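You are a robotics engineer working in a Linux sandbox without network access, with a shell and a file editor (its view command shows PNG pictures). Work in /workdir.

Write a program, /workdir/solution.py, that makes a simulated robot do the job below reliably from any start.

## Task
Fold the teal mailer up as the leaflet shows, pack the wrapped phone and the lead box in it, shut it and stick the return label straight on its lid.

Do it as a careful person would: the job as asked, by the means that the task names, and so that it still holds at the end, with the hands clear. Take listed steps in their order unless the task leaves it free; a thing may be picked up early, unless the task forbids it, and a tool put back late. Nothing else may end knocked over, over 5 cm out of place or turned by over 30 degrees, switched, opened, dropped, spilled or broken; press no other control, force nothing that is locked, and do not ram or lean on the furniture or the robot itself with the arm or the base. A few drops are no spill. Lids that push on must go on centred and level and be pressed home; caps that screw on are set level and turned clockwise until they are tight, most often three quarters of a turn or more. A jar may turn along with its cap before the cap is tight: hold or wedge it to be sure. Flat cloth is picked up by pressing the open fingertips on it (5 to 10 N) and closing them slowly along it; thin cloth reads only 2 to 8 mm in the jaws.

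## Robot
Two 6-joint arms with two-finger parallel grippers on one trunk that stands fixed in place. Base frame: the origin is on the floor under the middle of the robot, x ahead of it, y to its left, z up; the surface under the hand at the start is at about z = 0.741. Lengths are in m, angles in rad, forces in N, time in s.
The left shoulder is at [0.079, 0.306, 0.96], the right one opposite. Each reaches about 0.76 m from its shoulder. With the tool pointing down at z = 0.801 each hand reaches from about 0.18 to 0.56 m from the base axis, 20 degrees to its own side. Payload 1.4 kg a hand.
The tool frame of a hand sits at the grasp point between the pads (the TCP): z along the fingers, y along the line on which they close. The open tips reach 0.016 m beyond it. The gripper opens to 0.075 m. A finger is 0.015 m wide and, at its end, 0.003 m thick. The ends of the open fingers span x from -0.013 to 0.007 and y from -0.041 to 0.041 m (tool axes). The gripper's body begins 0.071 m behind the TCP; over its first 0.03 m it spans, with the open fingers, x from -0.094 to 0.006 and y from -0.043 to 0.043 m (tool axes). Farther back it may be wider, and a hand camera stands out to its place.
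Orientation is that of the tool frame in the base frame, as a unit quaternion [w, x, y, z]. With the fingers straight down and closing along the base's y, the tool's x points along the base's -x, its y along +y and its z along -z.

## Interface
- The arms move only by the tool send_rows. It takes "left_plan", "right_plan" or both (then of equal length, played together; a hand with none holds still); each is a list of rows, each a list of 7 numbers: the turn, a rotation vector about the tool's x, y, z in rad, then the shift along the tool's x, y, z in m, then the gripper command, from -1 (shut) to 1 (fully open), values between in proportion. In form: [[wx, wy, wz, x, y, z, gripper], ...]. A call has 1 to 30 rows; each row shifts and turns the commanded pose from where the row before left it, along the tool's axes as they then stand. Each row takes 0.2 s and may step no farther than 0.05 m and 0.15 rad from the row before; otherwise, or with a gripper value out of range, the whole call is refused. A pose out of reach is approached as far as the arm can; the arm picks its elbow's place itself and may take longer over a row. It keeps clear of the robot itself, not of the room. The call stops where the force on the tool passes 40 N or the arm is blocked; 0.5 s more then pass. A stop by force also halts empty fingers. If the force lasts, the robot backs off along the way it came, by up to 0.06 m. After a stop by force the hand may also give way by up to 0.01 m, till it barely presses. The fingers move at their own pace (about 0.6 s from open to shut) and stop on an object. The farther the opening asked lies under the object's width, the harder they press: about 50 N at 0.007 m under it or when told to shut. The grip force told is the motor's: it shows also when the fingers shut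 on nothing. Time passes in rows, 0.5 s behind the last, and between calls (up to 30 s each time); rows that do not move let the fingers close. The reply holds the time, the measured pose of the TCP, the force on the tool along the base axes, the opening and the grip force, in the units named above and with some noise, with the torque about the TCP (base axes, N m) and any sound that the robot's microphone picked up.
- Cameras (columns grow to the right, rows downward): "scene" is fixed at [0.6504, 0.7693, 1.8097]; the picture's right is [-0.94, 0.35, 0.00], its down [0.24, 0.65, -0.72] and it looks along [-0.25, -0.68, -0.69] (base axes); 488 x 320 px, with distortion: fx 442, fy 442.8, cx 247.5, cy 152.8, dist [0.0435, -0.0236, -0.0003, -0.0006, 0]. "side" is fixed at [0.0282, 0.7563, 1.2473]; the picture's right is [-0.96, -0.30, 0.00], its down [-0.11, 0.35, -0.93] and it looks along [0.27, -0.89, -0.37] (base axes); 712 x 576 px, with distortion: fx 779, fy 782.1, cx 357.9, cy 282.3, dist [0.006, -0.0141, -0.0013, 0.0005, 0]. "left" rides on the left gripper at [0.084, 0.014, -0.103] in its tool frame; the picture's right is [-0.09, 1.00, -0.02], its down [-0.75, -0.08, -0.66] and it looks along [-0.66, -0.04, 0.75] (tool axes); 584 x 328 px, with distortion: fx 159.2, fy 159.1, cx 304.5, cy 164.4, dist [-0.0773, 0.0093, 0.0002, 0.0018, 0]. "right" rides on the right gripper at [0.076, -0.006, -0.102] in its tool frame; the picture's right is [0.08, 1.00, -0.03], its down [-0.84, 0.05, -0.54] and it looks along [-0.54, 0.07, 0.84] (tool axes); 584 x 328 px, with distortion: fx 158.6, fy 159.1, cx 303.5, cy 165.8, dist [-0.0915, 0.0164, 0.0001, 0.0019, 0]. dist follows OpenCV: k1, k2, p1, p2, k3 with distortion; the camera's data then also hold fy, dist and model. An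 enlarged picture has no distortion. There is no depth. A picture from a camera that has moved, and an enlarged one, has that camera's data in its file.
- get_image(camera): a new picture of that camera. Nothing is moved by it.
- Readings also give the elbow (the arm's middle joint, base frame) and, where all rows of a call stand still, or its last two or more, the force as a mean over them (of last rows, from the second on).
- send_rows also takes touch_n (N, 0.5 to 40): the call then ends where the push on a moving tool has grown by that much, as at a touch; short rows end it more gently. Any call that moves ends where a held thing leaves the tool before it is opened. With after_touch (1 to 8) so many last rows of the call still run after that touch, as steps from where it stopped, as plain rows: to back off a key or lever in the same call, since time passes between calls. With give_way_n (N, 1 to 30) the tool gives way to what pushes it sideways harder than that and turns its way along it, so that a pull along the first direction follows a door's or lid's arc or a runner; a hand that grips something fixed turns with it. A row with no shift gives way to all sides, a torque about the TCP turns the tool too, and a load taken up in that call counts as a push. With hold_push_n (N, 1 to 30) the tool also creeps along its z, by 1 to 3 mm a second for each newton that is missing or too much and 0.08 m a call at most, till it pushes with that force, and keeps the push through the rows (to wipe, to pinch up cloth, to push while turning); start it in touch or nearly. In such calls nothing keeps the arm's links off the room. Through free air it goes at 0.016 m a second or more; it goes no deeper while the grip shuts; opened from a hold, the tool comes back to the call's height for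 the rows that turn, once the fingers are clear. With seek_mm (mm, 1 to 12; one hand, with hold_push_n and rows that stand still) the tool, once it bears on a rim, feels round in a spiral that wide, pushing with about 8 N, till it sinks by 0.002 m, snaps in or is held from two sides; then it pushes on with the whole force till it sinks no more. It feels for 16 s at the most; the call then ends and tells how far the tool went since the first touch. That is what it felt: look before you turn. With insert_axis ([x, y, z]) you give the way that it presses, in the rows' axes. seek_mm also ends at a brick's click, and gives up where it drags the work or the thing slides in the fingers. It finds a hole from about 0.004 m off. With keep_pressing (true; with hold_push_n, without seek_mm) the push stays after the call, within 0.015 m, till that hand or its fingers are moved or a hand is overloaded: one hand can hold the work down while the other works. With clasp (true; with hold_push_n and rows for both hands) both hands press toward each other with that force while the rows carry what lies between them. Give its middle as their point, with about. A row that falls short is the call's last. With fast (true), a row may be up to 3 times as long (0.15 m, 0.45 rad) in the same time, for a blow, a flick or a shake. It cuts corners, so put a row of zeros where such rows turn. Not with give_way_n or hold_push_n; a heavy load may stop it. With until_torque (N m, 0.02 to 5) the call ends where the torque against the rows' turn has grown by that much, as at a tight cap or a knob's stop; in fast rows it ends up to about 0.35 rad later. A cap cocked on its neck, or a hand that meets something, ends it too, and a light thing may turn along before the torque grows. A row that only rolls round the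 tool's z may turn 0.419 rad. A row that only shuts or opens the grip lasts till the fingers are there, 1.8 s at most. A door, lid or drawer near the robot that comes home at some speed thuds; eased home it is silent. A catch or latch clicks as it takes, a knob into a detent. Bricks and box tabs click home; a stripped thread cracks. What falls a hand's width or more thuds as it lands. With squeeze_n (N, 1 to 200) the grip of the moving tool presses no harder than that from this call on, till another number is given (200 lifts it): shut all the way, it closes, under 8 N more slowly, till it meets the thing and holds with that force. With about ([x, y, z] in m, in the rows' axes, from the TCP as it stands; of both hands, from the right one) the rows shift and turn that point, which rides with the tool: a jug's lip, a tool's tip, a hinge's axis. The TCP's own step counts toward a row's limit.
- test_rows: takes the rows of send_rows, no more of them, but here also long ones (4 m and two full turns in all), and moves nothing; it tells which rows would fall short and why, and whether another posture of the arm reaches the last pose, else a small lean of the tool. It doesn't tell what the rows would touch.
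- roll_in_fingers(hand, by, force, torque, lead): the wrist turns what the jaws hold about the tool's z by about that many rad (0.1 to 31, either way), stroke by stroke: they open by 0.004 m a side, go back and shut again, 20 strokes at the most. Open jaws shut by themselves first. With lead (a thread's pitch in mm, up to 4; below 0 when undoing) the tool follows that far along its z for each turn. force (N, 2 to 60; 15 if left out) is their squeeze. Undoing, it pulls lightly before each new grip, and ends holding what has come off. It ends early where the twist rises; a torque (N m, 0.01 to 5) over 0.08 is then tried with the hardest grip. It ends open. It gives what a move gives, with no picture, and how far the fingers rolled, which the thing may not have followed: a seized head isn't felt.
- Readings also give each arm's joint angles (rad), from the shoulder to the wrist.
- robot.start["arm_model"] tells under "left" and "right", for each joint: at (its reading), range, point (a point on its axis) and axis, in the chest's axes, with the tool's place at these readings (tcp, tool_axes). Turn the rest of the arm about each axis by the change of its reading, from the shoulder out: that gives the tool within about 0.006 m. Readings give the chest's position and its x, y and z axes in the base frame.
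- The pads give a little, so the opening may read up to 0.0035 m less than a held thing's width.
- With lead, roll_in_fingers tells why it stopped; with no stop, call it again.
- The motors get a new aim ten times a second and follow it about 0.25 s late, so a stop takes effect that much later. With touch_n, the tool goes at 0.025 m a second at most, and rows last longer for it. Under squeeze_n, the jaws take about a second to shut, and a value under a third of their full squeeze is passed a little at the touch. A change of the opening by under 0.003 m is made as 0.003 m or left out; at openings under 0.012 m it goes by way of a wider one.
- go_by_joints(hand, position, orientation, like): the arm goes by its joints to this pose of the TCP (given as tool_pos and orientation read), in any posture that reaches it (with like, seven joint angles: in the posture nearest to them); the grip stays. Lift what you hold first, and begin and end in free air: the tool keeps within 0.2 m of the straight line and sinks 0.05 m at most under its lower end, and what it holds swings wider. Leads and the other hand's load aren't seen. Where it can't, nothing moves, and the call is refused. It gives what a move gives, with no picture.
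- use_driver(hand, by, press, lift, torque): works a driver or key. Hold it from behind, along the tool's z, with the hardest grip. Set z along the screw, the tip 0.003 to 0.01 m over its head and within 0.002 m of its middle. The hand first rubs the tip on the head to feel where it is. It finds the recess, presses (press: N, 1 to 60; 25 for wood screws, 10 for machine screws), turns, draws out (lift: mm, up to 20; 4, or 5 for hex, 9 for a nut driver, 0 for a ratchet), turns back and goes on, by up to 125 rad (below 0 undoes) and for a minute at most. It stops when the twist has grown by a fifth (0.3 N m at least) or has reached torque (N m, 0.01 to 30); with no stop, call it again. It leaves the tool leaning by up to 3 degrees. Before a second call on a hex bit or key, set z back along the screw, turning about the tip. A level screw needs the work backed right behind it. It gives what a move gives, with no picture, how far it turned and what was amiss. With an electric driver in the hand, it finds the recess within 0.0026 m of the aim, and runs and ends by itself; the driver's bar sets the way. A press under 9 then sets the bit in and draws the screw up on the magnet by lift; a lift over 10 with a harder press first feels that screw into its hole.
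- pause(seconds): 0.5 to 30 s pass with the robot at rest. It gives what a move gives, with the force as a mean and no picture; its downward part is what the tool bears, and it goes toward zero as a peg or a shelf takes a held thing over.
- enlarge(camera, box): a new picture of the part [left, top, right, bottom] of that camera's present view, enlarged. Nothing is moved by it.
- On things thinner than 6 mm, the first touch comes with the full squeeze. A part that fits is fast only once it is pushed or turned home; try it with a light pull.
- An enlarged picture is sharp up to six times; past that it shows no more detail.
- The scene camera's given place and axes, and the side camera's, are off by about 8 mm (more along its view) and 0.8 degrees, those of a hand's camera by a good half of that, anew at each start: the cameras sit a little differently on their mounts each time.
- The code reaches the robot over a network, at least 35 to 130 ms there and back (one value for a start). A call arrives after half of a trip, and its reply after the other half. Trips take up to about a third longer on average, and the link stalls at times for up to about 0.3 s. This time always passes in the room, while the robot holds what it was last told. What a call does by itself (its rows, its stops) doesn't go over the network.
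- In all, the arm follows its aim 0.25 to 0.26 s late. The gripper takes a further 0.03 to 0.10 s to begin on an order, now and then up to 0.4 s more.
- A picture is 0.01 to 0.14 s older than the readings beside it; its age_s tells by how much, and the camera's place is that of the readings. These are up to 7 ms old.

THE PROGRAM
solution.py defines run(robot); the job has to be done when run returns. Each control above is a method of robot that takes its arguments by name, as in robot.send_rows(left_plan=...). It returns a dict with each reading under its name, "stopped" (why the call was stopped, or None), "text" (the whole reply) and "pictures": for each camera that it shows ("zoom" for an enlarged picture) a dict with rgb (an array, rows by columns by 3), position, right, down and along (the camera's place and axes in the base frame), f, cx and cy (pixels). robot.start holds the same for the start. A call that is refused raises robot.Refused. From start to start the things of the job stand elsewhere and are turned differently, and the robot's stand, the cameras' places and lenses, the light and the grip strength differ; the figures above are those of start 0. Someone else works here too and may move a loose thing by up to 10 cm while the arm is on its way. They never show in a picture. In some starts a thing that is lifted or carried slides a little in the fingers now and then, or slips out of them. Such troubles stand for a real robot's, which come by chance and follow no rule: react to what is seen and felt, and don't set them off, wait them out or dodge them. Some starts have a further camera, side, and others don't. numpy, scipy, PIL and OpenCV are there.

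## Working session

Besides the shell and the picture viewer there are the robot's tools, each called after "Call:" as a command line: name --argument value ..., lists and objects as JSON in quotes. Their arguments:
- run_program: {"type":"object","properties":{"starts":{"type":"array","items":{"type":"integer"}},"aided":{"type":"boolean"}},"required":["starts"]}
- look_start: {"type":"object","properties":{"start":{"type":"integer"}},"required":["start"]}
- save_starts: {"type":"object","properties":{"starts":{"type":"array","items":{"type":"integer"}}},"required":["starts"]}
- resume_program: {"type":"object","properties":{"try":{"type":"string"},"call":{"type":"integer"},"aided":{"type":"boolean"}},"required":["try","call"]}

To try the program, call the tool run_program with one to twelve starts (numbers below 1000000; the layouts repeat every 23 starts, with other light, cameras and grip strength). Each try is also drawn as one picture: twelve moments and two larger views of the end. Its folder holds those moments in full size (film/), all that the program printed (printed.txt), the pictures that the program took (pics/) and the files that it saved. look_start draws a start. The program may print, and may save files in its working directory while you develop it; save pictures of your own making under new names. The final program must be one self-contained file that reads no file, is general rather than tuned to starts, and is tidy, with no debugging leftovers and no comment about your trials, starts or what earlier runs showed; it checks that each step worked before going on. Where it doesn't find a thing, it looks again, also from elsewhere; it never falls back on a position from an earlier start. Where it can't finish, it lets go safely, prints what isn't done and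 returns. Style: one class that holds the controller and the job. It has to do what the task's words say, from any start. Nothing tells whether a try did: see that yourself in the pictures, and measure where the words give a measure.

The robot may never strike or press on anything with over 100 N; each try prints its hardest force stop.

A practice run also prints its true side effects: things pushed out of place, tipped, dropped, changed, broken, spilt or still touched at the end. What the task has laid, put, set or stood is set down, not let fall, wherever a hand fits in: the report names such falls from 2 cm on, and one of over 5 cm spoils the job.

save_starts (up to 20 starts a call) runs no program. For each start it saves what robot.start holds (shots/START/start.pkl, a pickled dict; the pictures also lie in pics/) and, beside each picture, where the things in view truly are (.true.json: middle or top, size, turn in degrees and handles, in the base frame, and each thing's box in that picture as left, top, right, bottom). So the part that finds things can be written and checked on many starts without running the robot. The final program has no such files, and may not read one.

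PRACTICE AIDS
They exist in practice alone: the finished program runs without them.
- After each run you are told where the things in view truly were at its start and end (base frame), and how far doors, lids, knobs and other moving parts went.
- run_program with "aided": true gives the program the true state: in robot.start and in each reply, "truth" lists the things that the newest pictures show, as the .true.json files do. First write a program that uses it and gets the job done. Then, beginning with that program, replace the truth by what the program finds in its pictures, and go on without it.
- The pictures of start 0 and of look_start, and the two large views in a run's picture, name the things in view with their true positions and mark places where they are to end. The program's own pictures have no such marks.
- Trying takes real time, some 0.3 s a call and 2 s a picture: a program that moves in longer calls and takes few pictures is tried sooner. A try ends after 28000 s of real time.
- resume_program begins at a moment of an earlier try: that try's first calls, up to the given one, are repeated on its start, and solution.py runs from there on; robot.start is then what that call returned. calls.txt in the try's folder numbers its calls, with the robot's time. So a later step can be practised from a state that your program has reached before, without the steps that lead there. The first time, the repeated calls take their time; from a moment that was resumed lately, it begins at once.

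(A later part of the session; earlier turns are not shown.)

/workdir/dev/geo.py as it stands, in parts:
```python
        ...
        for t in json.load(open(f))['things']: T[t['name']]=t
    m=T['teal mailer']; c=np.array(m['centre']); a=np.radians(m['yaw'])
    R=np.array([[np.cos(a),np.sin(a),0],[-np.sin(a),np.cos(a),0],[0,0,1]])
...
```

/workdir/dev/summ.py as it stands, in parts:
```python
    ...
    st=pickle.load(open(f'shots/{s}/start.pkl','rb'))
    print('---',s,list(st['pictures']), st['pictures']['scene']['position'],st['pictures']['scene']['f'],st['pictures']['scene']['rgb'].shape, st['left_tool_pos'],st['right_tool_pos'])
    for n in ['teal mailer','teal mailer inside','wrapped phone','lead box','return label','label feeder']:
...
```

View /workdir/view/a.png

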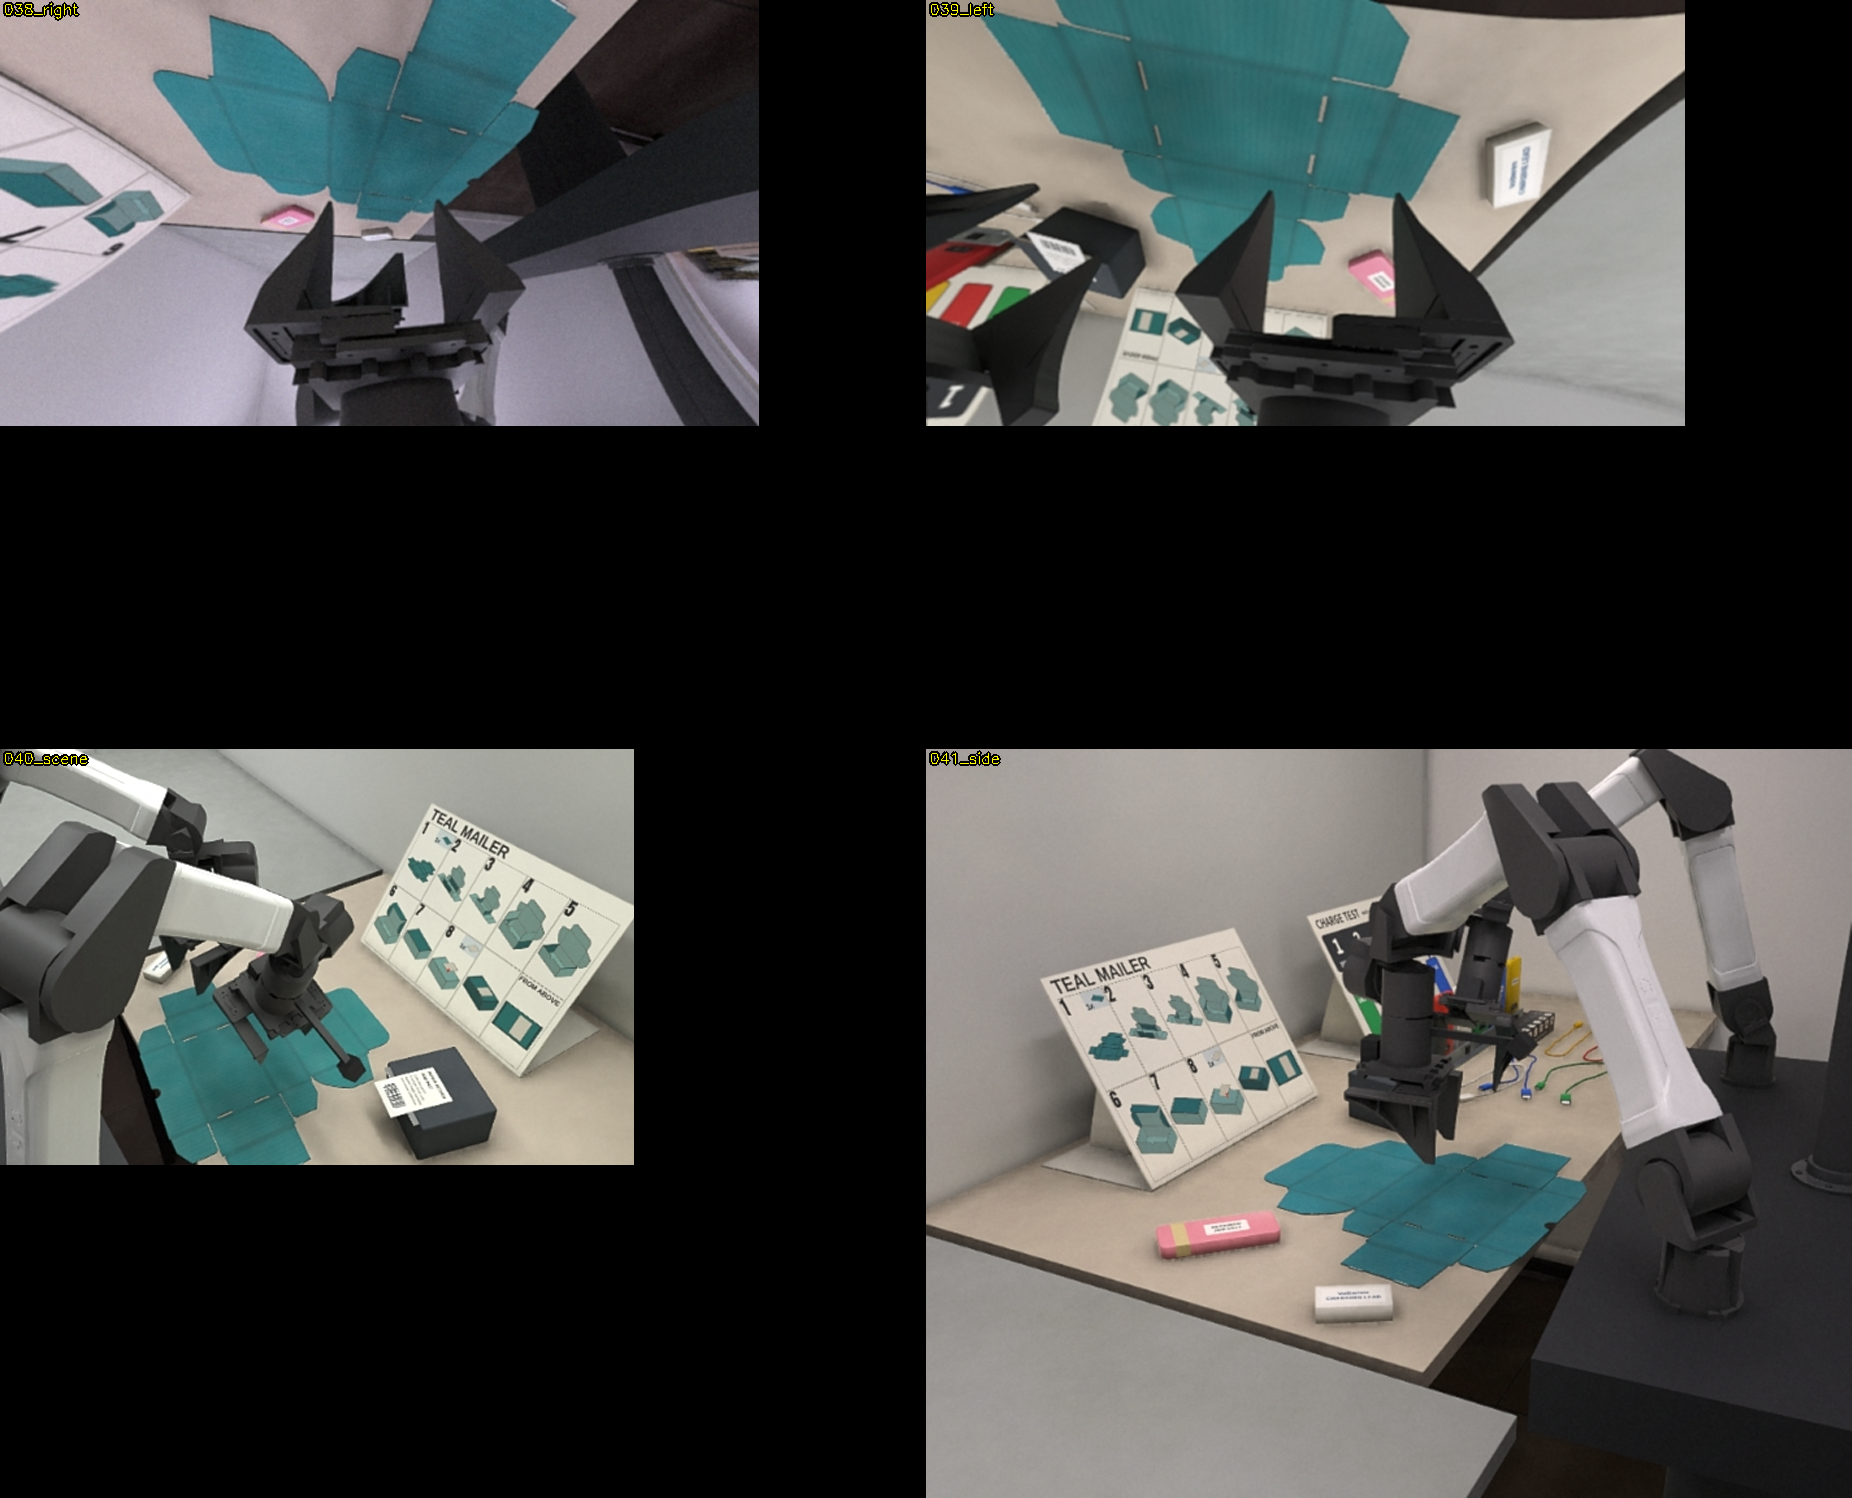

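```bash
cd /workdir; cat > dev/util.py <<'E'
import json,glob,pickle,numpy as np,cv2
def load(png):
    c=json.load(open(png[:-4]+'.json'))
    c={k:(np.array(v,float) if isinstance(v,list) else v) for k,v in c.items()}
    c['rgb']=cv2.imread(png)[:,:,::-1].copy()
    return c
def proj(c,P):
    R=np.array([c['right'],c['down'],c['along']]);q=(P-c['position'])@R.T
    x,y=q[...,0]/q[...,2],q[...,1]/q[...,2]
    if 'dist' in c:
        k1,k2,p1,p2,k3=c['dist'];r=x*x+y*y;s=1+r*(k1+r*(k2+r*k3))
        x,y=x*s+2*p1*x*y+p2*(r+2*x*x),y*s+p1*(r+2*y*y)+2*p2*x*y
    return np.stack([x*c['f']+c['cx'],y*c.get('fy',c['f'])+c['cy']],-1)
def truth(s):
    T={}
    for f in glob.glob(f'/workdir/shots/{s}/pics/*.true.json'):
        for t in json.load(open(f))['things']: T[t['name']]=t
    return T
def rect(c,o,yaw,ur,vr,res):
    a=np.radians(yaw);U=np.array([np.cos(a),np.sin(a),0]);V=np.array([-np.sin(a),np.cos(a),0])
    u,v=np.meshgrid(np.arange(ur[0],ur[1],res),np.arange(vr[1],vr[0],-res))
    px=proj(c,np.array(o)+u[...,None]*U+v[...,None]*V).astype(np.float32)
    return cv2.remap(c['rgb'][:,:,::-1].copy(),px[...,0],px[...,1],cv2.INTER_LINEAR)
E
cat > dev/r1.py <<'E'
from util import *
ims=[]
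for s in range(23):
    st=pickle.load(open(f'/workdir/shots/{s}/start.pkl','rb'));m=truth(s)['teal mailer']
    best=None
    for n in ['scene','side','right']:
        im=rect(st['pictures'][n],m['centre'],m['yaw'],(-.45,.45),(-.25,.5),0.003)
        h=cv2.cvtColor(im,cv2.COLOR_BGR2HSV);sc=((h[...,0]>75)&(h[...,0]<105)&(h[...,1]>110)).sum()*(1.05 if n=='scene' else 1)
        if best is None or sc>best[0]: best=(sc,im)
    im=best[1];cv2.putText(im,str(s),(5,20),0,0.7,(0,255,255),2);ims.append(im)
ims+= [0*ims[0]]*2
cv2.imwrite('/workdir/view/a.png',np.vstack([np.hstack(ims[5*r:5*r+5]) for r in range(5)]))
E
cd dev; python3 r1.py; cd ..
cat > solution.py <<'E'
import numpy as np
def run(robot):
    for x in range(155,340,60):
        for y in range(145,290,40):
            robot.enlarge(camera='scene',box=[x,y,x+81,y+53])
    robot.enlarge(camera='scene',box=[360,185,441,238])
E
```

```text
(no output)
```

View /workdir/view/a.png

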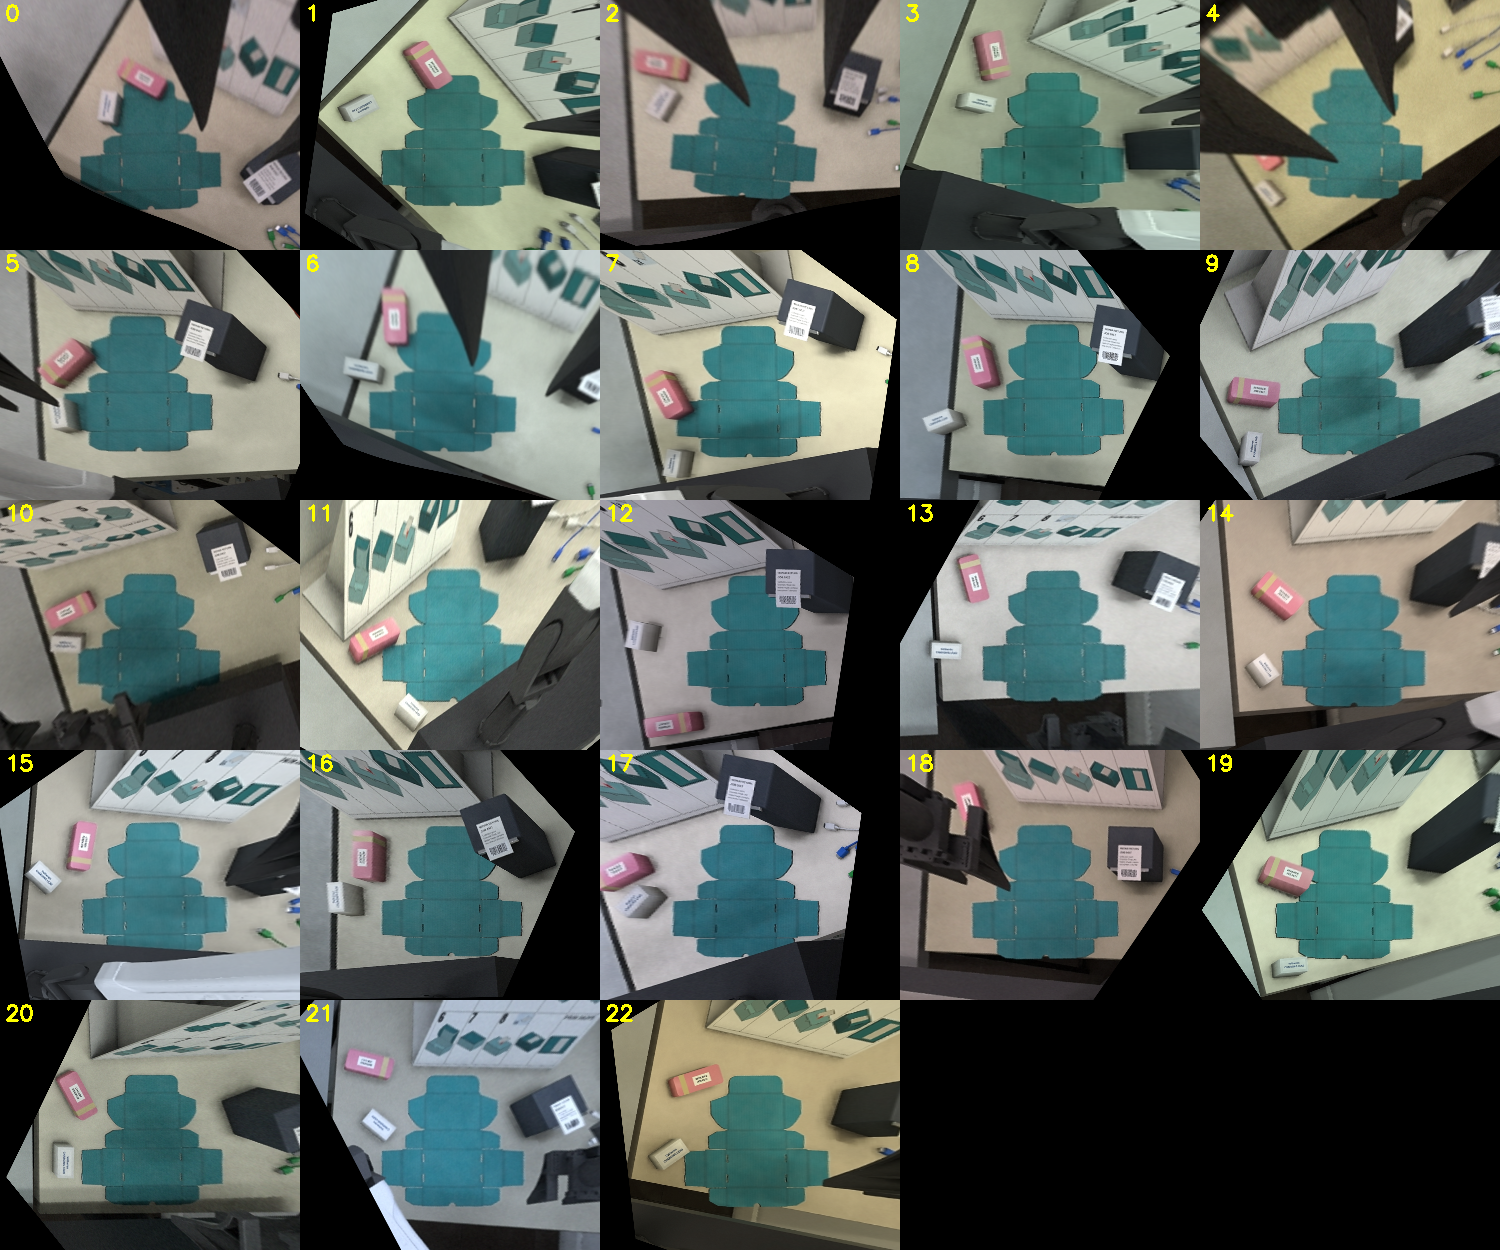

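Call:
run_program --starts '[4]' --aided true

```text
start 4: the program ran to its end; ended at 1 s after 17 calls; force stops 0; side effects: none; picture: runs/005_start4/film.png
truly, at the start (base frame, m): teal mailer middle [0.435, -0.017, 0.735], turned -128.0 degrees; wrapped phone middle [0.63, 0.184, 0.742], turned 178.0 degrees; teal mailer inside top [0.438, -0.019, 0.736], turned -128.0 degrees; lead box middle [0.507, 0.25, 0.743], turned -175.0 degrees; return label middle [0.609, -0.317, 0.809], turned -79.0 degrees; teal mailer right wall top middle [0.342, -0.136, 0.735], turned to 0.0 degrees (shut 90.0, open 0.0); teal mailer right inner wall middle [0.323, -0.16, 0.735], turned to 0.0 degrees (shut 90.0, open 0.0); teal mailer right outer wall middle [0.361, -0.111, 0.735], turned to -0.0 degrees (shut 90.0, open 0.0); teal mailer right front ear middle [0.3, -0.055, 0.735], turned to -0.0 degrees (shut 90.0, open 0.0); teal mailer right back ear middle [0.431, -0.157, 0.735], turned to 0.0 degrees (shut 90.0, open 0.0); teal mailer front wall middle [0.368, 0.035, 0.735], turned to 0.0 degrees (shut 90.0, open 0.0); teal mailer back wall middle [0.502, -0.069, 0.735], turned to -0.0 degrees (shut 90.0, open 0.0); teal mailer right lid wing middle [0.505, -0.204, 0.735], turned to 0.0 degrees (shut 90.0, open 0.0); teal mailer lid middle [0.568, -0.121, 0.735], turned to -0.0 degrees (shut 90.0, open 0.0); teal mailer left front ear middle [0.439, 0.124, 0.735], turned to -0.0 degrees (shut 90.0, open 0.0); teal mailer left outer wall middle [0.509, 0.078, 0.735], turned to -0.0 degrees (shut 90.0, open 0.0)
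truly, at the end (base frame, m): teal mailer middle [0.435, -0.017, 0.735], turned -128.0 degrees; wrapped phone middle [0.63, 0.184, 0.742], turned 178.0 degrees; teal mailer inside top [0.438, -0.019, 0.736], turned -128.0 degrees; lead box middle [0.507, 0.25, 0.743], turned -175.0 degrees; return label middle [0.609, -0.317, 0.809], turned -79.0 degrees; teal mailer right wall top middle [0.342, -0.136, 0.735], turned to 0.0 degrees (shut 90.0, open 0.0); teal mailer right inner wall middle [0.323, -0.16, 0.735], turned to 0.0 degrees (shut 90.0, open 0.0); teal mailer right outer wall middle [0.361, -0.111, 0.735], turned to -0.0 degrees (shut 90.0, open 0.0); teal mailer right front ear middle [0.3, -0.055, 0.735], turned to -0.0 degrees (shut 90.0, open 0.0); teal mailer right back ear middle [0.431, -0.157, 0.735], turned to 0.0 degrees (shut 90.0, open 0.0); teal mailer front wall middle [0.368, 0.035, 0.735], turned to 0.0 degrees (shut 90.0, open 0.0); teal mailer back wall middle [0.502, -0.069, 0.735], turned to -0.0 degrees (shut 90.0, open 0.0); teal mailer right lid wing middle [0.505, -0.204, 0.735], turned to 0.0 degrees (shut 90.0, open 0.0); teal mailer lid middle [0.568, -0.121, 0.735], turned to -0.0 degrees (shut 90.0, open 0.0); teal mailer left front ear middle [0.439, 0.124, 0.735], turned to -0.0 degrees (shut 90.0, open 0.0); teal mailer left outer wall middle [0.509, 0.078, 0.735], turned to -0.0 degrees (shut 90.0, open 0.0)
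truly, parts that move: teal mailer right wall top turns from 90 (shut) to 0 (open) degrees: 0 at the start, 0 to 0 on the way, 0 at the end; teal mailer right inner wall turns from 90 (shut) to 0 (open) degrees: 0 at the start, 0 to 0 on the way, 0 at the end; teal mailer right outer wall turns from 90 (shut) to 0 (open) degrees: -0 at the start, -0 to -0 on the way, -0 at the end; teal mailer right front ear turns from 90 (shut) to 0 (open) degrees: -0 at the start, -0 to -0 on the way, -0 at the end; teal mailer right back ear turns from 90 (shut) to 0 (open) degrees: 0 at the start, 0 to 0 on the way, 0 at the end; teal mailer front wall turns from 90 (shut) to 0 (open) degrees: 0 at the start, 0 to 0 on the way, 0 at the end; teal mailer back wall turns from 90 (shut) to 0 (open) degrees: -0 at the start, -0 to -0 on the way, -0 at the end; teal mailer right lid wing turns from 90 (shut) to 0 (open) degrees: 0 at the start, 0 to 0 on the way, 0 at the end
```

```bash
cd /workdir/dev; cat > r2.py <<'E'
from util import *
m=truth(4)['teal mailer'];acc=0;W=0
res=0.0003
for f in sorted(glob.glob('/workdir/runs/005_start4/pics/*zoom.png')):
    c=load(f);im=rect(c,[0.435,-0.017,0.736],-128,(-.24,.24),(-.14,.31),res).astype(float)
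    c['rgb']=np.zeros_like(c['rgb']);c['rgb'][3:-3,3:-3]=255
    w=rect(c,[0.435,-0.017,0.736],-128,(-.24,.24),(-.14,.31),res)==255
    acc=acc+im*w;W=W+w
im=(acc/np.maximum(W,1)).astype(np.uint8)
cv2.imwrite('/workdir/view/blank_raw.png',im)
E
python3 r2.py
```

```text
(no output)
```

View /workdir/view/blank_raw.png

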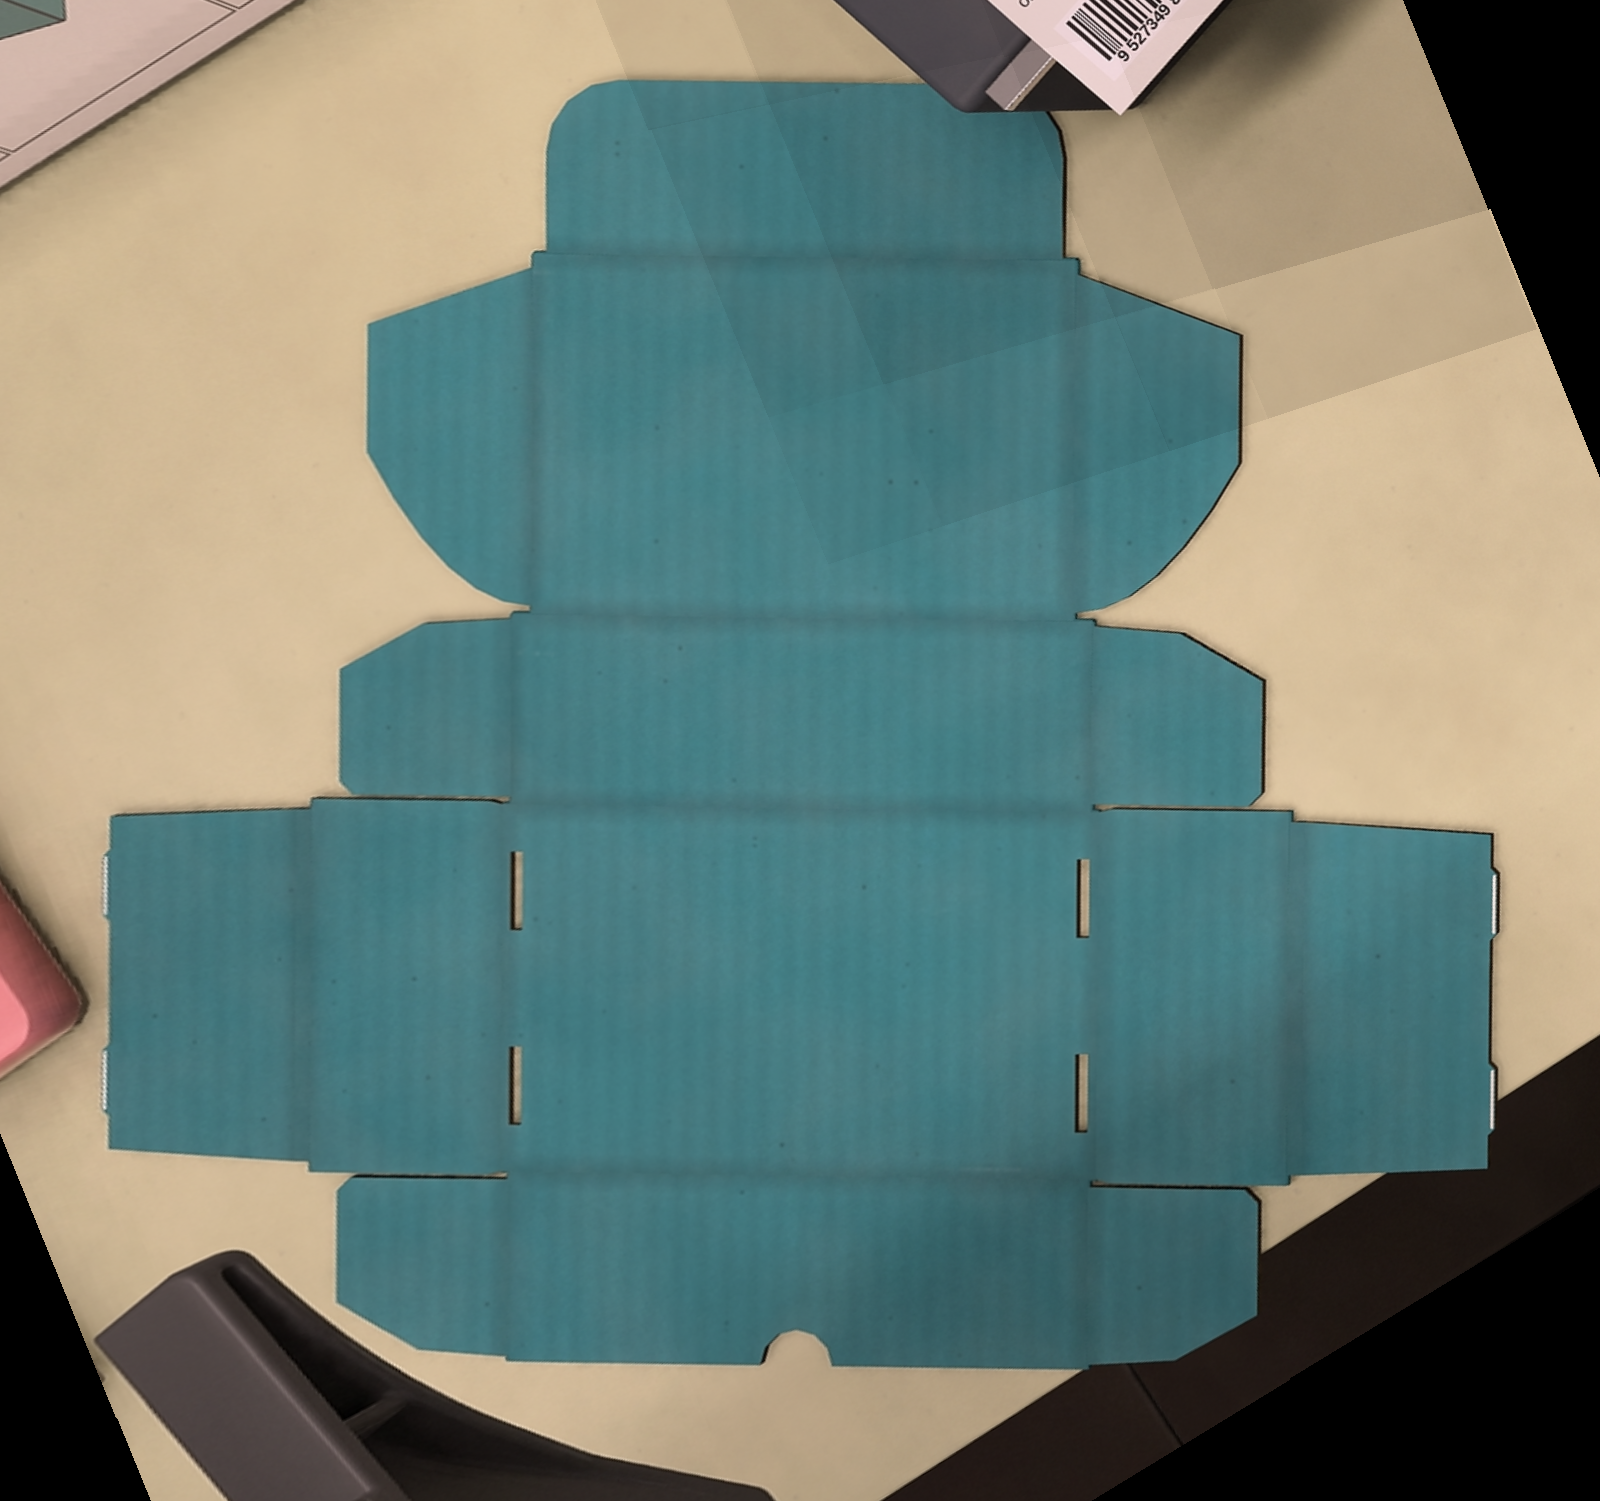

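```bash
cd /workdir/dev; cat > r3.py <<'E'
import numpy as np,cv2
px=np.array([(507,1360),(1088,1369),(512,613),(1096,620),(533,253),(1079,259),(313,799),(309,1171),(1291,812),(1289,1184)],float)
uv=np.array([(-88.5,-114),(88.5,-114),(-88.5,114),(88.5,114),(-82.5,224),(82.5,224),(-148.7,56),(-148.7,-56),(148.7,56),(148.7,-56)])
H,_=cv2.findHomography(px,uv)
f=lambda p:np.round(cv2.perspectiveTransform(np.array([p],float),H)[0],1).tolist()
print(np.round(f(px)-uv,1).tolist())
for n,p in dict(inner=[(111,817),(109,1148),(1491,835),(1487,1168),(312,808),(309,1161),(104,858),(104,913)],fe=[(337,1192),(352,1177),(337,1303),(418,1349),(507,1355),(505,1179),(1245,1190),(1257,1203),(1256,1315),(1174,1360)],be=[(340,669),(428,624),(340,780),(352,793),(510,619),(1183,634),(1263,681),(1262,792),(1249,804)],w=[(368,324),(532,268),(367,451),(395,498),(422,537),(448,566),(475,588),(502,601),(530,605),(1240,336),(1239,463)],t=[(547,252),(548,150),(553,123),(567,101),(590,86),(617,81)],n=[(763,1363),(768,1347),(780,1335),(797,1330),(814,1335),(827,1348),(832,1365)],s=[(511,851),(523,929),(510,1046),(522,1124),(1077,859),(1089,937)]).items(): print(n,f(p))
E
python3 r3.py
```

```text
[[0.3, 0.4], [-0.2, 0.2], [0.0, 0.1], [0.3, 0.1], [-0.4, -0.3], [0.3, -0.2], [0.2, 0.6], [-0.2, -0.8], [-0.3, 0.5], [0.1, -0.7]]
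inner [[-210.0, 50.3], [-209.8, -50.6], [209.0, 50.3], [208.7, -51.0], [-148.8, 53.9], [-148.9, -53.7], [-212.0, 37.8], [-211.9, 21.0]]
fe [[-140.3, -63.1], [-135.8, -58.4], [-140.1, -96.9], [-115.3, -110.6], [-88.2, -112.1], [-89.3, -58.4], [135.4, -58.7], [139.1, -62.6], [139.1, -96.7], [114.3, -110.7]]
be [[-140.6, 96.3], [-114.0, 110.4], [-140.4, 62.5], [-136.7, 58.6], [-89.0, 112.2], [115.2, 110.2], [139.6, 96.2], [139.6, 62.5], [135.7, 58.8]]
w [[-132.9, 201.5], [-83.2, 219.1], [-132.9, 162.8], [-124.3, 148.6], [-116.0, 136.9], [-108.0, 128.1], [-99.8, 121.5], [-91.5, 117.7], [-83.0, 116.6], [131.7, 201.0], [131.7, 162.4]]
t [[-78.7, 224.1], [-78.6, 255.1], [-77.1, 263.3], [-72.9, 270.1], [-66.0, 274.7], [-57.8, 276.3]]
n [[-10.4, -113.4], [-8.9, -108.5], [-5.3, -104.8], [-0.2, -103.2], [5.0, -104.7], [9.0, -108.6], [10.6, -113.7]]
s [[-88.2, 41.6], [-84.4, 17.8], [-88.0, -17.9], [-84.2, -41.6], [83.7, 41.4], [87.5, 17.7]]
```

```bash
cd /workdir/dev; cat > core0.py <<'E'
import numpy as np, cv2, time, pickle, json
from scipy.spatial.transform import Rotation as Rot
np.set_printoptions(suppress=True,linewidth=200,precision=3)
HANDS=('left','right')
DOWN=np.diag([-1.,1,-1])
def quat(q): return Rot.from_quat([q[1],q[2],q[3],q[0]]).as_matrix()
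def rot(w): return cv2.Rodrigues(np.array(w,float))[0]
def log(R): return Rot.from_matrix(R).as_rotvec()
def rx(a): return rot([np.radians(a),0,0])
def ry(a): return rot([0,np.radians(a),0])
def rz(a): return rot([0,0,np.radians(a)])
def pose(p,R=np.eye(3)):
    T=np.eye(4);T[:3,:3]=R;T[:3,3]=p;return T
inv=np.linalg.inv
J6=[0,1,3,4,5,6]
class Arm:
    def __init__(s,m,chest):
        s.at=np.array(m['at'])[J6];s.lim=np.array(m['range'])[J6]
        s.pt=np.array(m['point'])[J6]+chest;a=np.array(m['axis'])[J6];s.ax=a/np.linalg.norm(a,axis=1)[:,None]
        u,_,v=np.linalg.svd(np.array(m['tool_axes']).T)
        s.T0=pose(np.array(m['tcp'])+chest,u@v)
    def chain(s,q):
        R=np.eye(3);t=np.zeros(3);P=np.zeros((6,3));A=np.zeros((6,3))
        for i in range(6):
            P[i]=R@s.pt[i]+t;A[i]=R@s.ax[i]
            R=R@rot(s.ax[i]*(q[i]-s.at[i]));t=P[i]-R@s.pt[i]
        return pose(t,R)@s.T0,P,A
    def fk(s,q): return s.chain(q)[0]
    def jac(s,q):
        T,P,A=s.chain(q)
        return T,np.vstack([np.cross(A,T[:3,3]-P).T,A.T])
    def ik(s,G,q,clip=False):
        q=np.array(q,float)
        for i in range(30):
            T,J=s.jac(q);e=np.r_[G[:3,3]-T[:3,3],log(G[:3,:3]@T[:3,:3].T)]
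            if np.abs(e).max()<1e-6: break
            d=np.linalg.solve(J.T@J+1e-5*np.eye(6),J.T@e);q+=d*min(1,0.4/np.abs(d).max())
            if clip: q=np.clip(q,s.lim[:,0],s.lim[:,1])
        return q
def between(A,B,step=0.03,turn=0.13):
    w=log(A[:3,:3].T@B[:3,:3]);d=B[:3,3]-A[:3,3]
    n=int(max(1,np.ceil(np.linalg.norm(d)/step),np.ceil(np.linalg.norm(w)/turn)))
    return [pose(A[:3,3]+d*i/n,A[:3,:3]@rot(w*i/n)) for i in range(1,n+1)]
class Ctl:
    def __init__(s,robot):
        s.robot=robot;s.r=r=robot.start
        s.arm={h:Arm(r['arm_model'][h],np.array(r['chest position'])) for h in HANDS}
        s.cmd={h:s.read(h) for h in HANDS};s.g={h:1. for h in HANDS};s.log=[]
    def read(s,h): return pose(s.r[h+'_tool_pos'],quat(s.r[h+'_orientation']))
    def q(s,h): return s.arm[h].ik(s.read(h),np.array(s.r[h+'_joint angles'])[J6])
    def send(s,plans,**kw):
        n=max(len(p) for p in plans.values())
        for k in range(0,n,30):
            rows={}
            for h,p in plans.items():
                p=(p+[p[-1]]*n)[:n][k:k+30];rows[h+'_plan']=[]
                for T in p:
                    D=inv(s.cmd[h])@T;s.cmd[h]=T
                    rows[h+'_plan'].append([float(x) for x in (*log(D[:3,:3]),*D[:3,3],s.g[h])])
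            s.r=s.robot.send_rows(**rows,**kw)
            s.log.append(dict(cmd=dict(s.cmd),r={k:v for k,v in s.r.items() if k!='pictures'}))
            extra=[l for l in s.r['text'].split('\n') if not l.startswith(('left_','right_','chest','time_s')) and 'joints allow' not in l]
            if s.r['stopped'] or extra: print('NOTE',s.r['stopped'],extra)
            if s.r['stopped']:
                for h in plans: s.cmd[h]=s.read(h)
                return False
        return True
    def can(s,h,T):
        D=inv(s.cmd[h])@T
        t=s.robot.test_rows(**{h+'_plan':[[float(x) for x in (*log(D[:3,:3]),*D[:3,3],s.g[h])]]})['text']
        return 'short' not in t,t
E
cat > e1.py <<'E'
def run(robot):
    c=Ctl(robot);rng=np.random.default_rng(1)
    m=[t for t in robot.start['truth'] if t['name']=='teal mailer'][0]
    o=np.array(m['centre'])
    park={'left':pose([0.3,0.35,0.95],DOWN),'right':pose([0.3,-0.38,0.95],DOWN)}
    c.send({h:between(c.cmd[h],park[h]) for h in HANDS})
    for h,sg in (('right',1),('left',-1)):
        n=0
        while n<32:
            R=rx(sg*rng.uniform(-15,45))@ry(rng.uniform(-25,25))@rz(sg*rng.uniform(-30,120))@DOWN
            p=o+[rng.uniform(-0.03,0.17),-sg*rng.uniform(-0.08,0.15),rng.uniform(0.07,0.2)]
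            T=pose(p,R);q=c.arm[h].ik(T,c.q(h))
            if np.any(q<c.arm[h].lim[:,0]+.05) or np.any(q>c.arm[h].lim[:,1]-.05): continue
            if (T@[0.09,0,-0.1,1])[2]<o[2]+0.12 or (T@[-0.09,0,-0.1,1])[0]>o[0]+0.25: continue
            ok,t=c.can(h,T)
            if not ok: print(p,t);continue
            n+=1
            c.g[h]=1 if n%2 else -1
            c.send({h:between(c.cmd[h],T)+[T]})
            r=robot.get_image(camera=h)
            c.log[-1]['pic']=(h,r['pictures'][h],r['truth'])
        c.send({h:between(c.cmd[h],park[h])})
    pickle.dump(dict(start=robot.start,log=c.log),open('log.pkl','wb'))
E
cat core0.py e1.py > ../solution.py
```

```text
(no output)
```

Call:
run_program --starts '[14,13]' --aided true

```text
start 14: the program ran to its end; ended at 179 s after 201 calls; force stops 0; side effects: none; picture: runs/006_start14/film.png
truly, at the start (base frame, m): teal mailer middle [0.36, -0.04, 0.737], turned -100.0 degrees; wrapped phone middle [0.601, 0.161, 0.744], turned -140.0 degrees; teal mailer inside top [0.364, -0.041, 0.738], turned -100.0 degrees; lead box middle [0.392, 0.243, 0.745], turned -154.0 degrees; return label middle [0.521, -0.296, 0.811], turned -110.0 degrees; teal mailer left front ear middle [0.297, 0.085, 0.737], turned to -0.0 degrees (shut 90.0, open 0.0); teal mailer right outer wall middle [0.339, -0.159, 0.737], turned to -0.0 degrees (shut 90.0, open 0.0); teal mailer right front ear middle [0.258, -0.137, 0.737], turned to -0.0 degrees (shut 90.0, open 0.0); teal mailer left wall top middle [0.386, 0.109, 0.737], turned to 0.0 degrees (shut 90.0, open 0.0); teal mailer right wall top middle [0.334, -0.189, 0.737], turned to 0.0 degrees (shut 90.0, open 0.0); teal mailer left outer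 wall middle [0.381, 0.078, 0.737], turned to -0.0 degrees (shut 90.0, open 0.0); teal mailer left inner wall middle [0.391, 0.139, 0.737], turned to 0.0 degrees (shut 90.0, open 0.0); teal mailer front wall middle [0.277, -0.026, 0.737], turned to 0.0 degrees (shut 90.0, open 0.0); teal mailer right inner wall middle [0.329, -0.22, 0.737], turned to 0.0 degrees (shut 90.0, open 0.0); teal mailer right back ear middle [0.423, -0.166, 0.737], turned to 0.0 degrees (shut 90.0, open 0.0); teal mailer back wall middle [0.444, -0.055, 0.737], turned to -0.0 degrees (shut 90.0, open 0.0)
truly, at the end (base frame, m): teal mailer middle [0.36, -0.04, 0.737], turned -100.0 degrees; wrapped phone middle [0.601, 0.161, 0.744], turned -140.0 degrees; teal mailer inside top [0.364, -0.041, 0.738], turned -100.0 degrees; lead box middle [0.392, 0.243, 0.745], turned -154.0 degrees; return label middle [0.521, -0.296, 0.811], turned -110.0 degrees; green wide plug middle [0.334, -0.469, 0.74], turned -168.0 degrees; blue wide plug middle [0.4, -0.471, 0.74], turned -164.0 degrees; teal mailer right inner wall middle [0.329, -0.22, 0.737], turned to 0.0 degrees (shut 90.0, open 0.0); green small plug middle [0.39, -0.519, 0.74], turned 179.0 degrees; white wide plug middle [0.49, -0.41, 0.74], turned 144.0 degrees; teal mailer right wall top middle [0.334, -0.189, 0.737], turned to 0.0 degrees (shut 90.0, open 0.0); blue small plug middle [0.474, -0.48, 0.74], turned 156.0 degrees; white small plug middle [0.523, -0.402, 0.74], turned 175.0 degrees; teal mailer right outer wall middle [0.339, -0.159, 0.737], turned to -0.0 degrees (shut 90.0, open 0.0); white lead middle [0.471, -0.528, 0.738]; teal mailer left inner wall middle [0.391, 0.139, 0.737], turned to 0.0 degrees (shut 90.0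, open 0.0)
truly, parts that move: teal mailer left front ear turns from 90 (shut) to 0 (open) degrees: -0 at the start, -0 to -0 on the way, -0 at the end; teal mailer right outer wall turns from 90 (shut) to 0 (open) degrees: -0 at the start, -0 to -0 on the way, -0 at the end; teal mailer right front ear turns from 90 (shut) to 0 (open) degrees: -0 at the start, -0 to -0 on the way, -0 at the end; teal mailer left wall top turns from 90 (shut) to 0 (open) degrees: 0 at the start, 0 to 0 on the way, 0 at the end; teal mailer right wall top turns from 90 (shut) to 0 (open) degrees: 0 at the start, 0 to 0 on the way, 0 at the end; teal mailer left outer wall turns from 90 (shut) to 0 (open) degrees: -0 at the start, -0 to -0 on the way, -0 at the end; teal mailer left inner wall turns from 90 (shut) to 0 (open) degrees: 0 at the start, 0 to 0 on the way, 0 at the end; teal mailer front wall turns from 90 (shut) to 0 (open) degrees: 0 at the start, 0 to 0 on the way, 0 at the end
[ 0.484 -0.081  0.826] right hand would fall short: row 1 (row 1: joint 4 at its end (1 is at the shoulder); short by 0.019 m and 0.122 rad; no clear posture reaches the last pose from here; it does with the tool turned by [0.209, -0.122, -0.087] rad about the base axes)
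[0.491 0.061 0.926] left hand would fall short: row 1 (row 1: joint 4 at its end (1 is at the shoulder); short by 0.02 m and 0.035 rad; no clear posture reaches the last pose from here; it does with the tool turned by [-0.244, -0.087, 0.07] rad about the base axes)
[ 0.453 -0.062  0.82 ] left hand would fall short: row 1 (row 1: the arm can't take that pose from this posture; short by 0.043 m and 0.297 rad; no clear posture reaches the last pose from here; it does with the tool turned by [-0.122, -0.227, -0.017] rad about the base axes)
[ 0.472 -0.049  0.874] left hand would fall short: row 1 (row 1: the arm can't take that pose from this posture; short by 0.053 m and 0.611 rad; another posture of the arm reaches the last pose)
[ 0.479 -0.037  0.818] left hand would fall short: row 1 (row 1: the arm can't take that pose from this posture; short by 0.055 m and 0.279 rad; no clear posture reaches the last pose from here; it does with the tool turned by [-0.035, -0.262, -0.052] rad about the base axes)
[ 0.52  -0.068  0.828] left hand would fall short: row 1 (row 1: the arm can't take that pose from this posture; short by 0.024 m and 0.105 rad; no clear posture reaches the last pose from here; it does with the tool turned by [-0.157, -0.192, -0.07] rad about the base axes)

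start 13: the program ran to its end; ended at 179 s after 205 calls; force stops 0; side effects: none; picture: runs/006_start13/film.png
truly, at the start (base frame, m): teal mailer middle [0.369, -0.085, 0.74], turned -91.0 degrees; wrapped phone middle [0.63, 0.156, 0.747], turned -166.0 degrees; teal mailer inside top [0.373, -0.085, 0.741], turned -91.0 degrees; lead box middle [0.42, 0.243, 0.748], turned -94.0 degrees; return label middle [0.586, -0.318, 0.814], turned -114.0 degrees; teal mailer left inner wall middle [0.371, 0.097, 0.74], turned to 0.0 degrees (shut 90.0, open 0.0); teal mailer left wall top middle [0.371, 0.066, 0.74], turned to 0.0 degrees (shut 90.0, open 0.0); teal mailer left front ear middle [0.287, 0.029, 0.74], turned to -0.0 degrees (shut 90.0, open 0.0); teal mailer left outer wall middle [0.37, 0.035, 0.74], turned to -0.0 degrees (shut 90.0, open 0.0); teal mailer left back ear middle [0.453, 0.027, 0.74], turned to 0.0 degrees (shut 90.0, open 0.0); teal mailer front wall middle [0.284, -0.084, 0.74], turned to 0.0 degrees (shut 90.0, open 0.0); green wide plug middle [0.412, -0.484, 0.743], turned -176.0 degrees; teal mailer left lid wing middle [0.54, 0.017, 0.74], turned to 0.0 degrees (shut 90.0, open 0.0); teal mailer back wall middle [0.454, -0.086, 0.74], turned to -0.0 degrees (shut 90.0, open 0.0); green small plug middle [0.447, -0.534, 0.743], turned -166.0 degrees; teal mailer right inner wall middle [0.366, -0.267, 0.74], turned to 0.0 degrees (shut 90.0, open 0.0)
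truly, at the end (base frame, m): teal mailer middle [0.369, -0.085, 0.74], turned -91.0 degrees; wrapped phone middle [0.63, 0.156, 0.747], turned -166.0 degrees; teal mailer inside top [0.373, -0.085, 0.741], turned -91.0 degrees; lead box middle [0.42, 0.243, 0.748], turned -94.0 degrees; return label middle [0.586, -0.318, 0.814], turned -114.0 degrees; teal mailer right inner wall middle [0.366, -0.267, 0.74], turned to 0.0 degrees (shut 90.0, open 0.0); green wide plug middle [0.412, -0.484, 0.743], turned -176.0 degrees; teal mailer right wall top middle [0.367, -0.236, 0.74], turned to 0.0 degrees (shut 90.0, open 0.0); teal mailer right front ear middle [0.284, -0.197, 0.74], turned to -0.0 degrees (shut 90.0, open 0.0); teal mailer right outer wall middle [0.367, -0.205, 0.74], turned to -0.0 degrees (shut 90.0, open 0.0); green small plug middle [0.447, -0.534, 0.743], turned -166.0 degrees; teal mailer right back ear middle [0.45, -0.199, 0.74], turned to 0.0 degrees (shut 90.0, open 0.0); blue small plug middle [0.538, -0.457, 0.743], turned 140.0 degrees; teal mailer left inner wall middle [0.371, 0.097, 0.74], turned to 0.0 degrees (shut 90.0, open 0.0); blue wide plug middle [0.539, -0.501, 0.743], turned 151.0 degrees; green lead middle [0.43, -0.633, 0.741]
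truly, parts that move: teal mailer left inner wall turns from 90 (shut) to 0 (open) degrees: 0 at the start, 0 to 0 on the way, 0 at the end; teal mailer left wall top turns from 90 (shut) to 0 (open) degrees: 0 at the start, 0 to 0 on the way, 0 at the end; teal mailer left front ear turns from 90 (shut) to 0 (open) degrees: -0 at the start, -0 to -0 on the way, -0 at the end; teal mailer left outer wall turns from 90 (shut) to 0 (open) degrees: -0 at the start, -0 to -0 on the way, -0 at the end; teal mailer left back ear turns from 90 (shut) to 0 (open) degrees: 0 at the start, 0 to 0 on the way, 0 at the end; teal mailer front wall turns from 90 (shut) to 0 (open) degrees: 0 at the start, 0 to 0 on the way, 0 at the end; teal mailer left lid wing turns from 90 (shut) to 0 (open) degrees: 0 at the start, 0 to 0 on the way, 0 at the end; teal mailer back wall turns from 90 (shut) to 0 (open) degrees: -0 at the start, -0 to -0 on the way, -0 at the end
turned by [-0.14, -0.209, 0.087] rad about the base axes)
[ 0.371 -0.101  0.865] left hand would fall short: row 1 (row 1: joint 4 at its end (1 is at the shoulder); short by 0.072 m and 0.489 rad; no clear posture reaches the last pose from here; it does with the tool turned by [-0.017, -0.262, 0.0] rad about the base axes)
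[0.451 0.035 0.836] left hand would fall short: row 1 (row 1: joint 4 at its end (1 is at the shoulder); short by 0.013 m and 0.419 rad; no clear posture reaches the last pose from here; it does with the tool turned by [0.105, -0.244, 0.035] rad about the base axes)
[ 0.45  -0.033  0.827] left hand would fall short: row 1 (row 1: the arm can't take that pose from this posture; short by 0.051 m and 1.484 rad; no clear posture reaches the last pose from here; it does with the tool turned by [-0.262, -0.035, -0.035] rad about the base axes)
[0.522 0.032 0.839] left hand would fall short: row 1 (row 1: the arm can't take that pose from this posture; short by 0.03 m and 1.1 rad; no clear posture reaches the last pose from here; it does with the tool turned by [0.052, -0.227, 0.122] rad about the base axes)
[ 0.353 -0.144  0.918] left hand would fall short: row 1 (row 1: joint 4 at its end (1 is at the shoulder); short by 0.007 m and 0.035 rad; no clear posture reaches the last pose from here; it does with the tool turned by [-0.227, -0.07, -0.105] rad about the base axes)
[ 0.413 -0.138  0.878] left hand would fall short: row 1 (row 1: the arm can't take that pose from this posture; short by 0.019 m and 0.157 rad; no clear posture reaches the last pose from here; it does with the tool turned by [-0.052, -0.244, 0.052] rad about the base axes)
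[ 0.411 -0.099  0.904] left hand would fall short: row 1 (row 1: joint 4 at its end (1 is at the shoulder); short by 0.02 m and 0.105 rad; no clear posture reaches the last pose from here; it does with the tool turned by [-0.105, -0.244, -0.017] rad about the base axes)
[ 0.48  -0.122  0.917] left hand would fall short: row 1 (row 1: joint 4 at its end (1 is at the shoulder); short by 0.135 m and 1.065 rad; no clear posture reaches the last pose from here; it does with the tool turned by [-0.297, -0.384, -0.175] rad about the base axes)
[0.531 0.02  0.87 ] left hand would fall short: row 1 (row 1: the arm can't take that pose from this posture; short by 0.014 m and 0.297 rad; no clear posture reaches the last pose from here; it does with the tool turned by [0.0, -0.262, 0.017] rad about the base axes)
```

```bash
cd /workdir; ls -la --time-style=full-iso runs/*/log.pkl runs/*/solution.py
```

```text
-rw-r--r-- 1 agent agent      501 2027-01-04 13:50:55.960889309 +0000 runs/003_start14/solution.py
-rw-r--r-- 1 agent agent     2197 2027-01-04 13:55:57.073299111 +0000 runs/004_start14/solution.py
-rw-r--r-- 1 agent agent      221 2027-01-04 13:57:10.442068809 +0000 runs/005_start4/solution.py
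-rw-r--r-- 1 agent agent 40208422 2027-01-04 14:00:52.534719394 +0000 runs/006_start13/log.pkl
-rw-r--r-- 1 agent agent     4610 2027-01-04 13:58:28.952615634 +0000 runs/006_start13/solution.py
-rw-r--r-- 1 agent agent 40203862 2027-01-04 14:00:51.522719352 +0000 runs/006_start14/log.pkl
-rw-r--r-- 1 agent agent     4610 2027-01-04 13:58:26.157196824 +0000 runs/006_start14/solution.py
```

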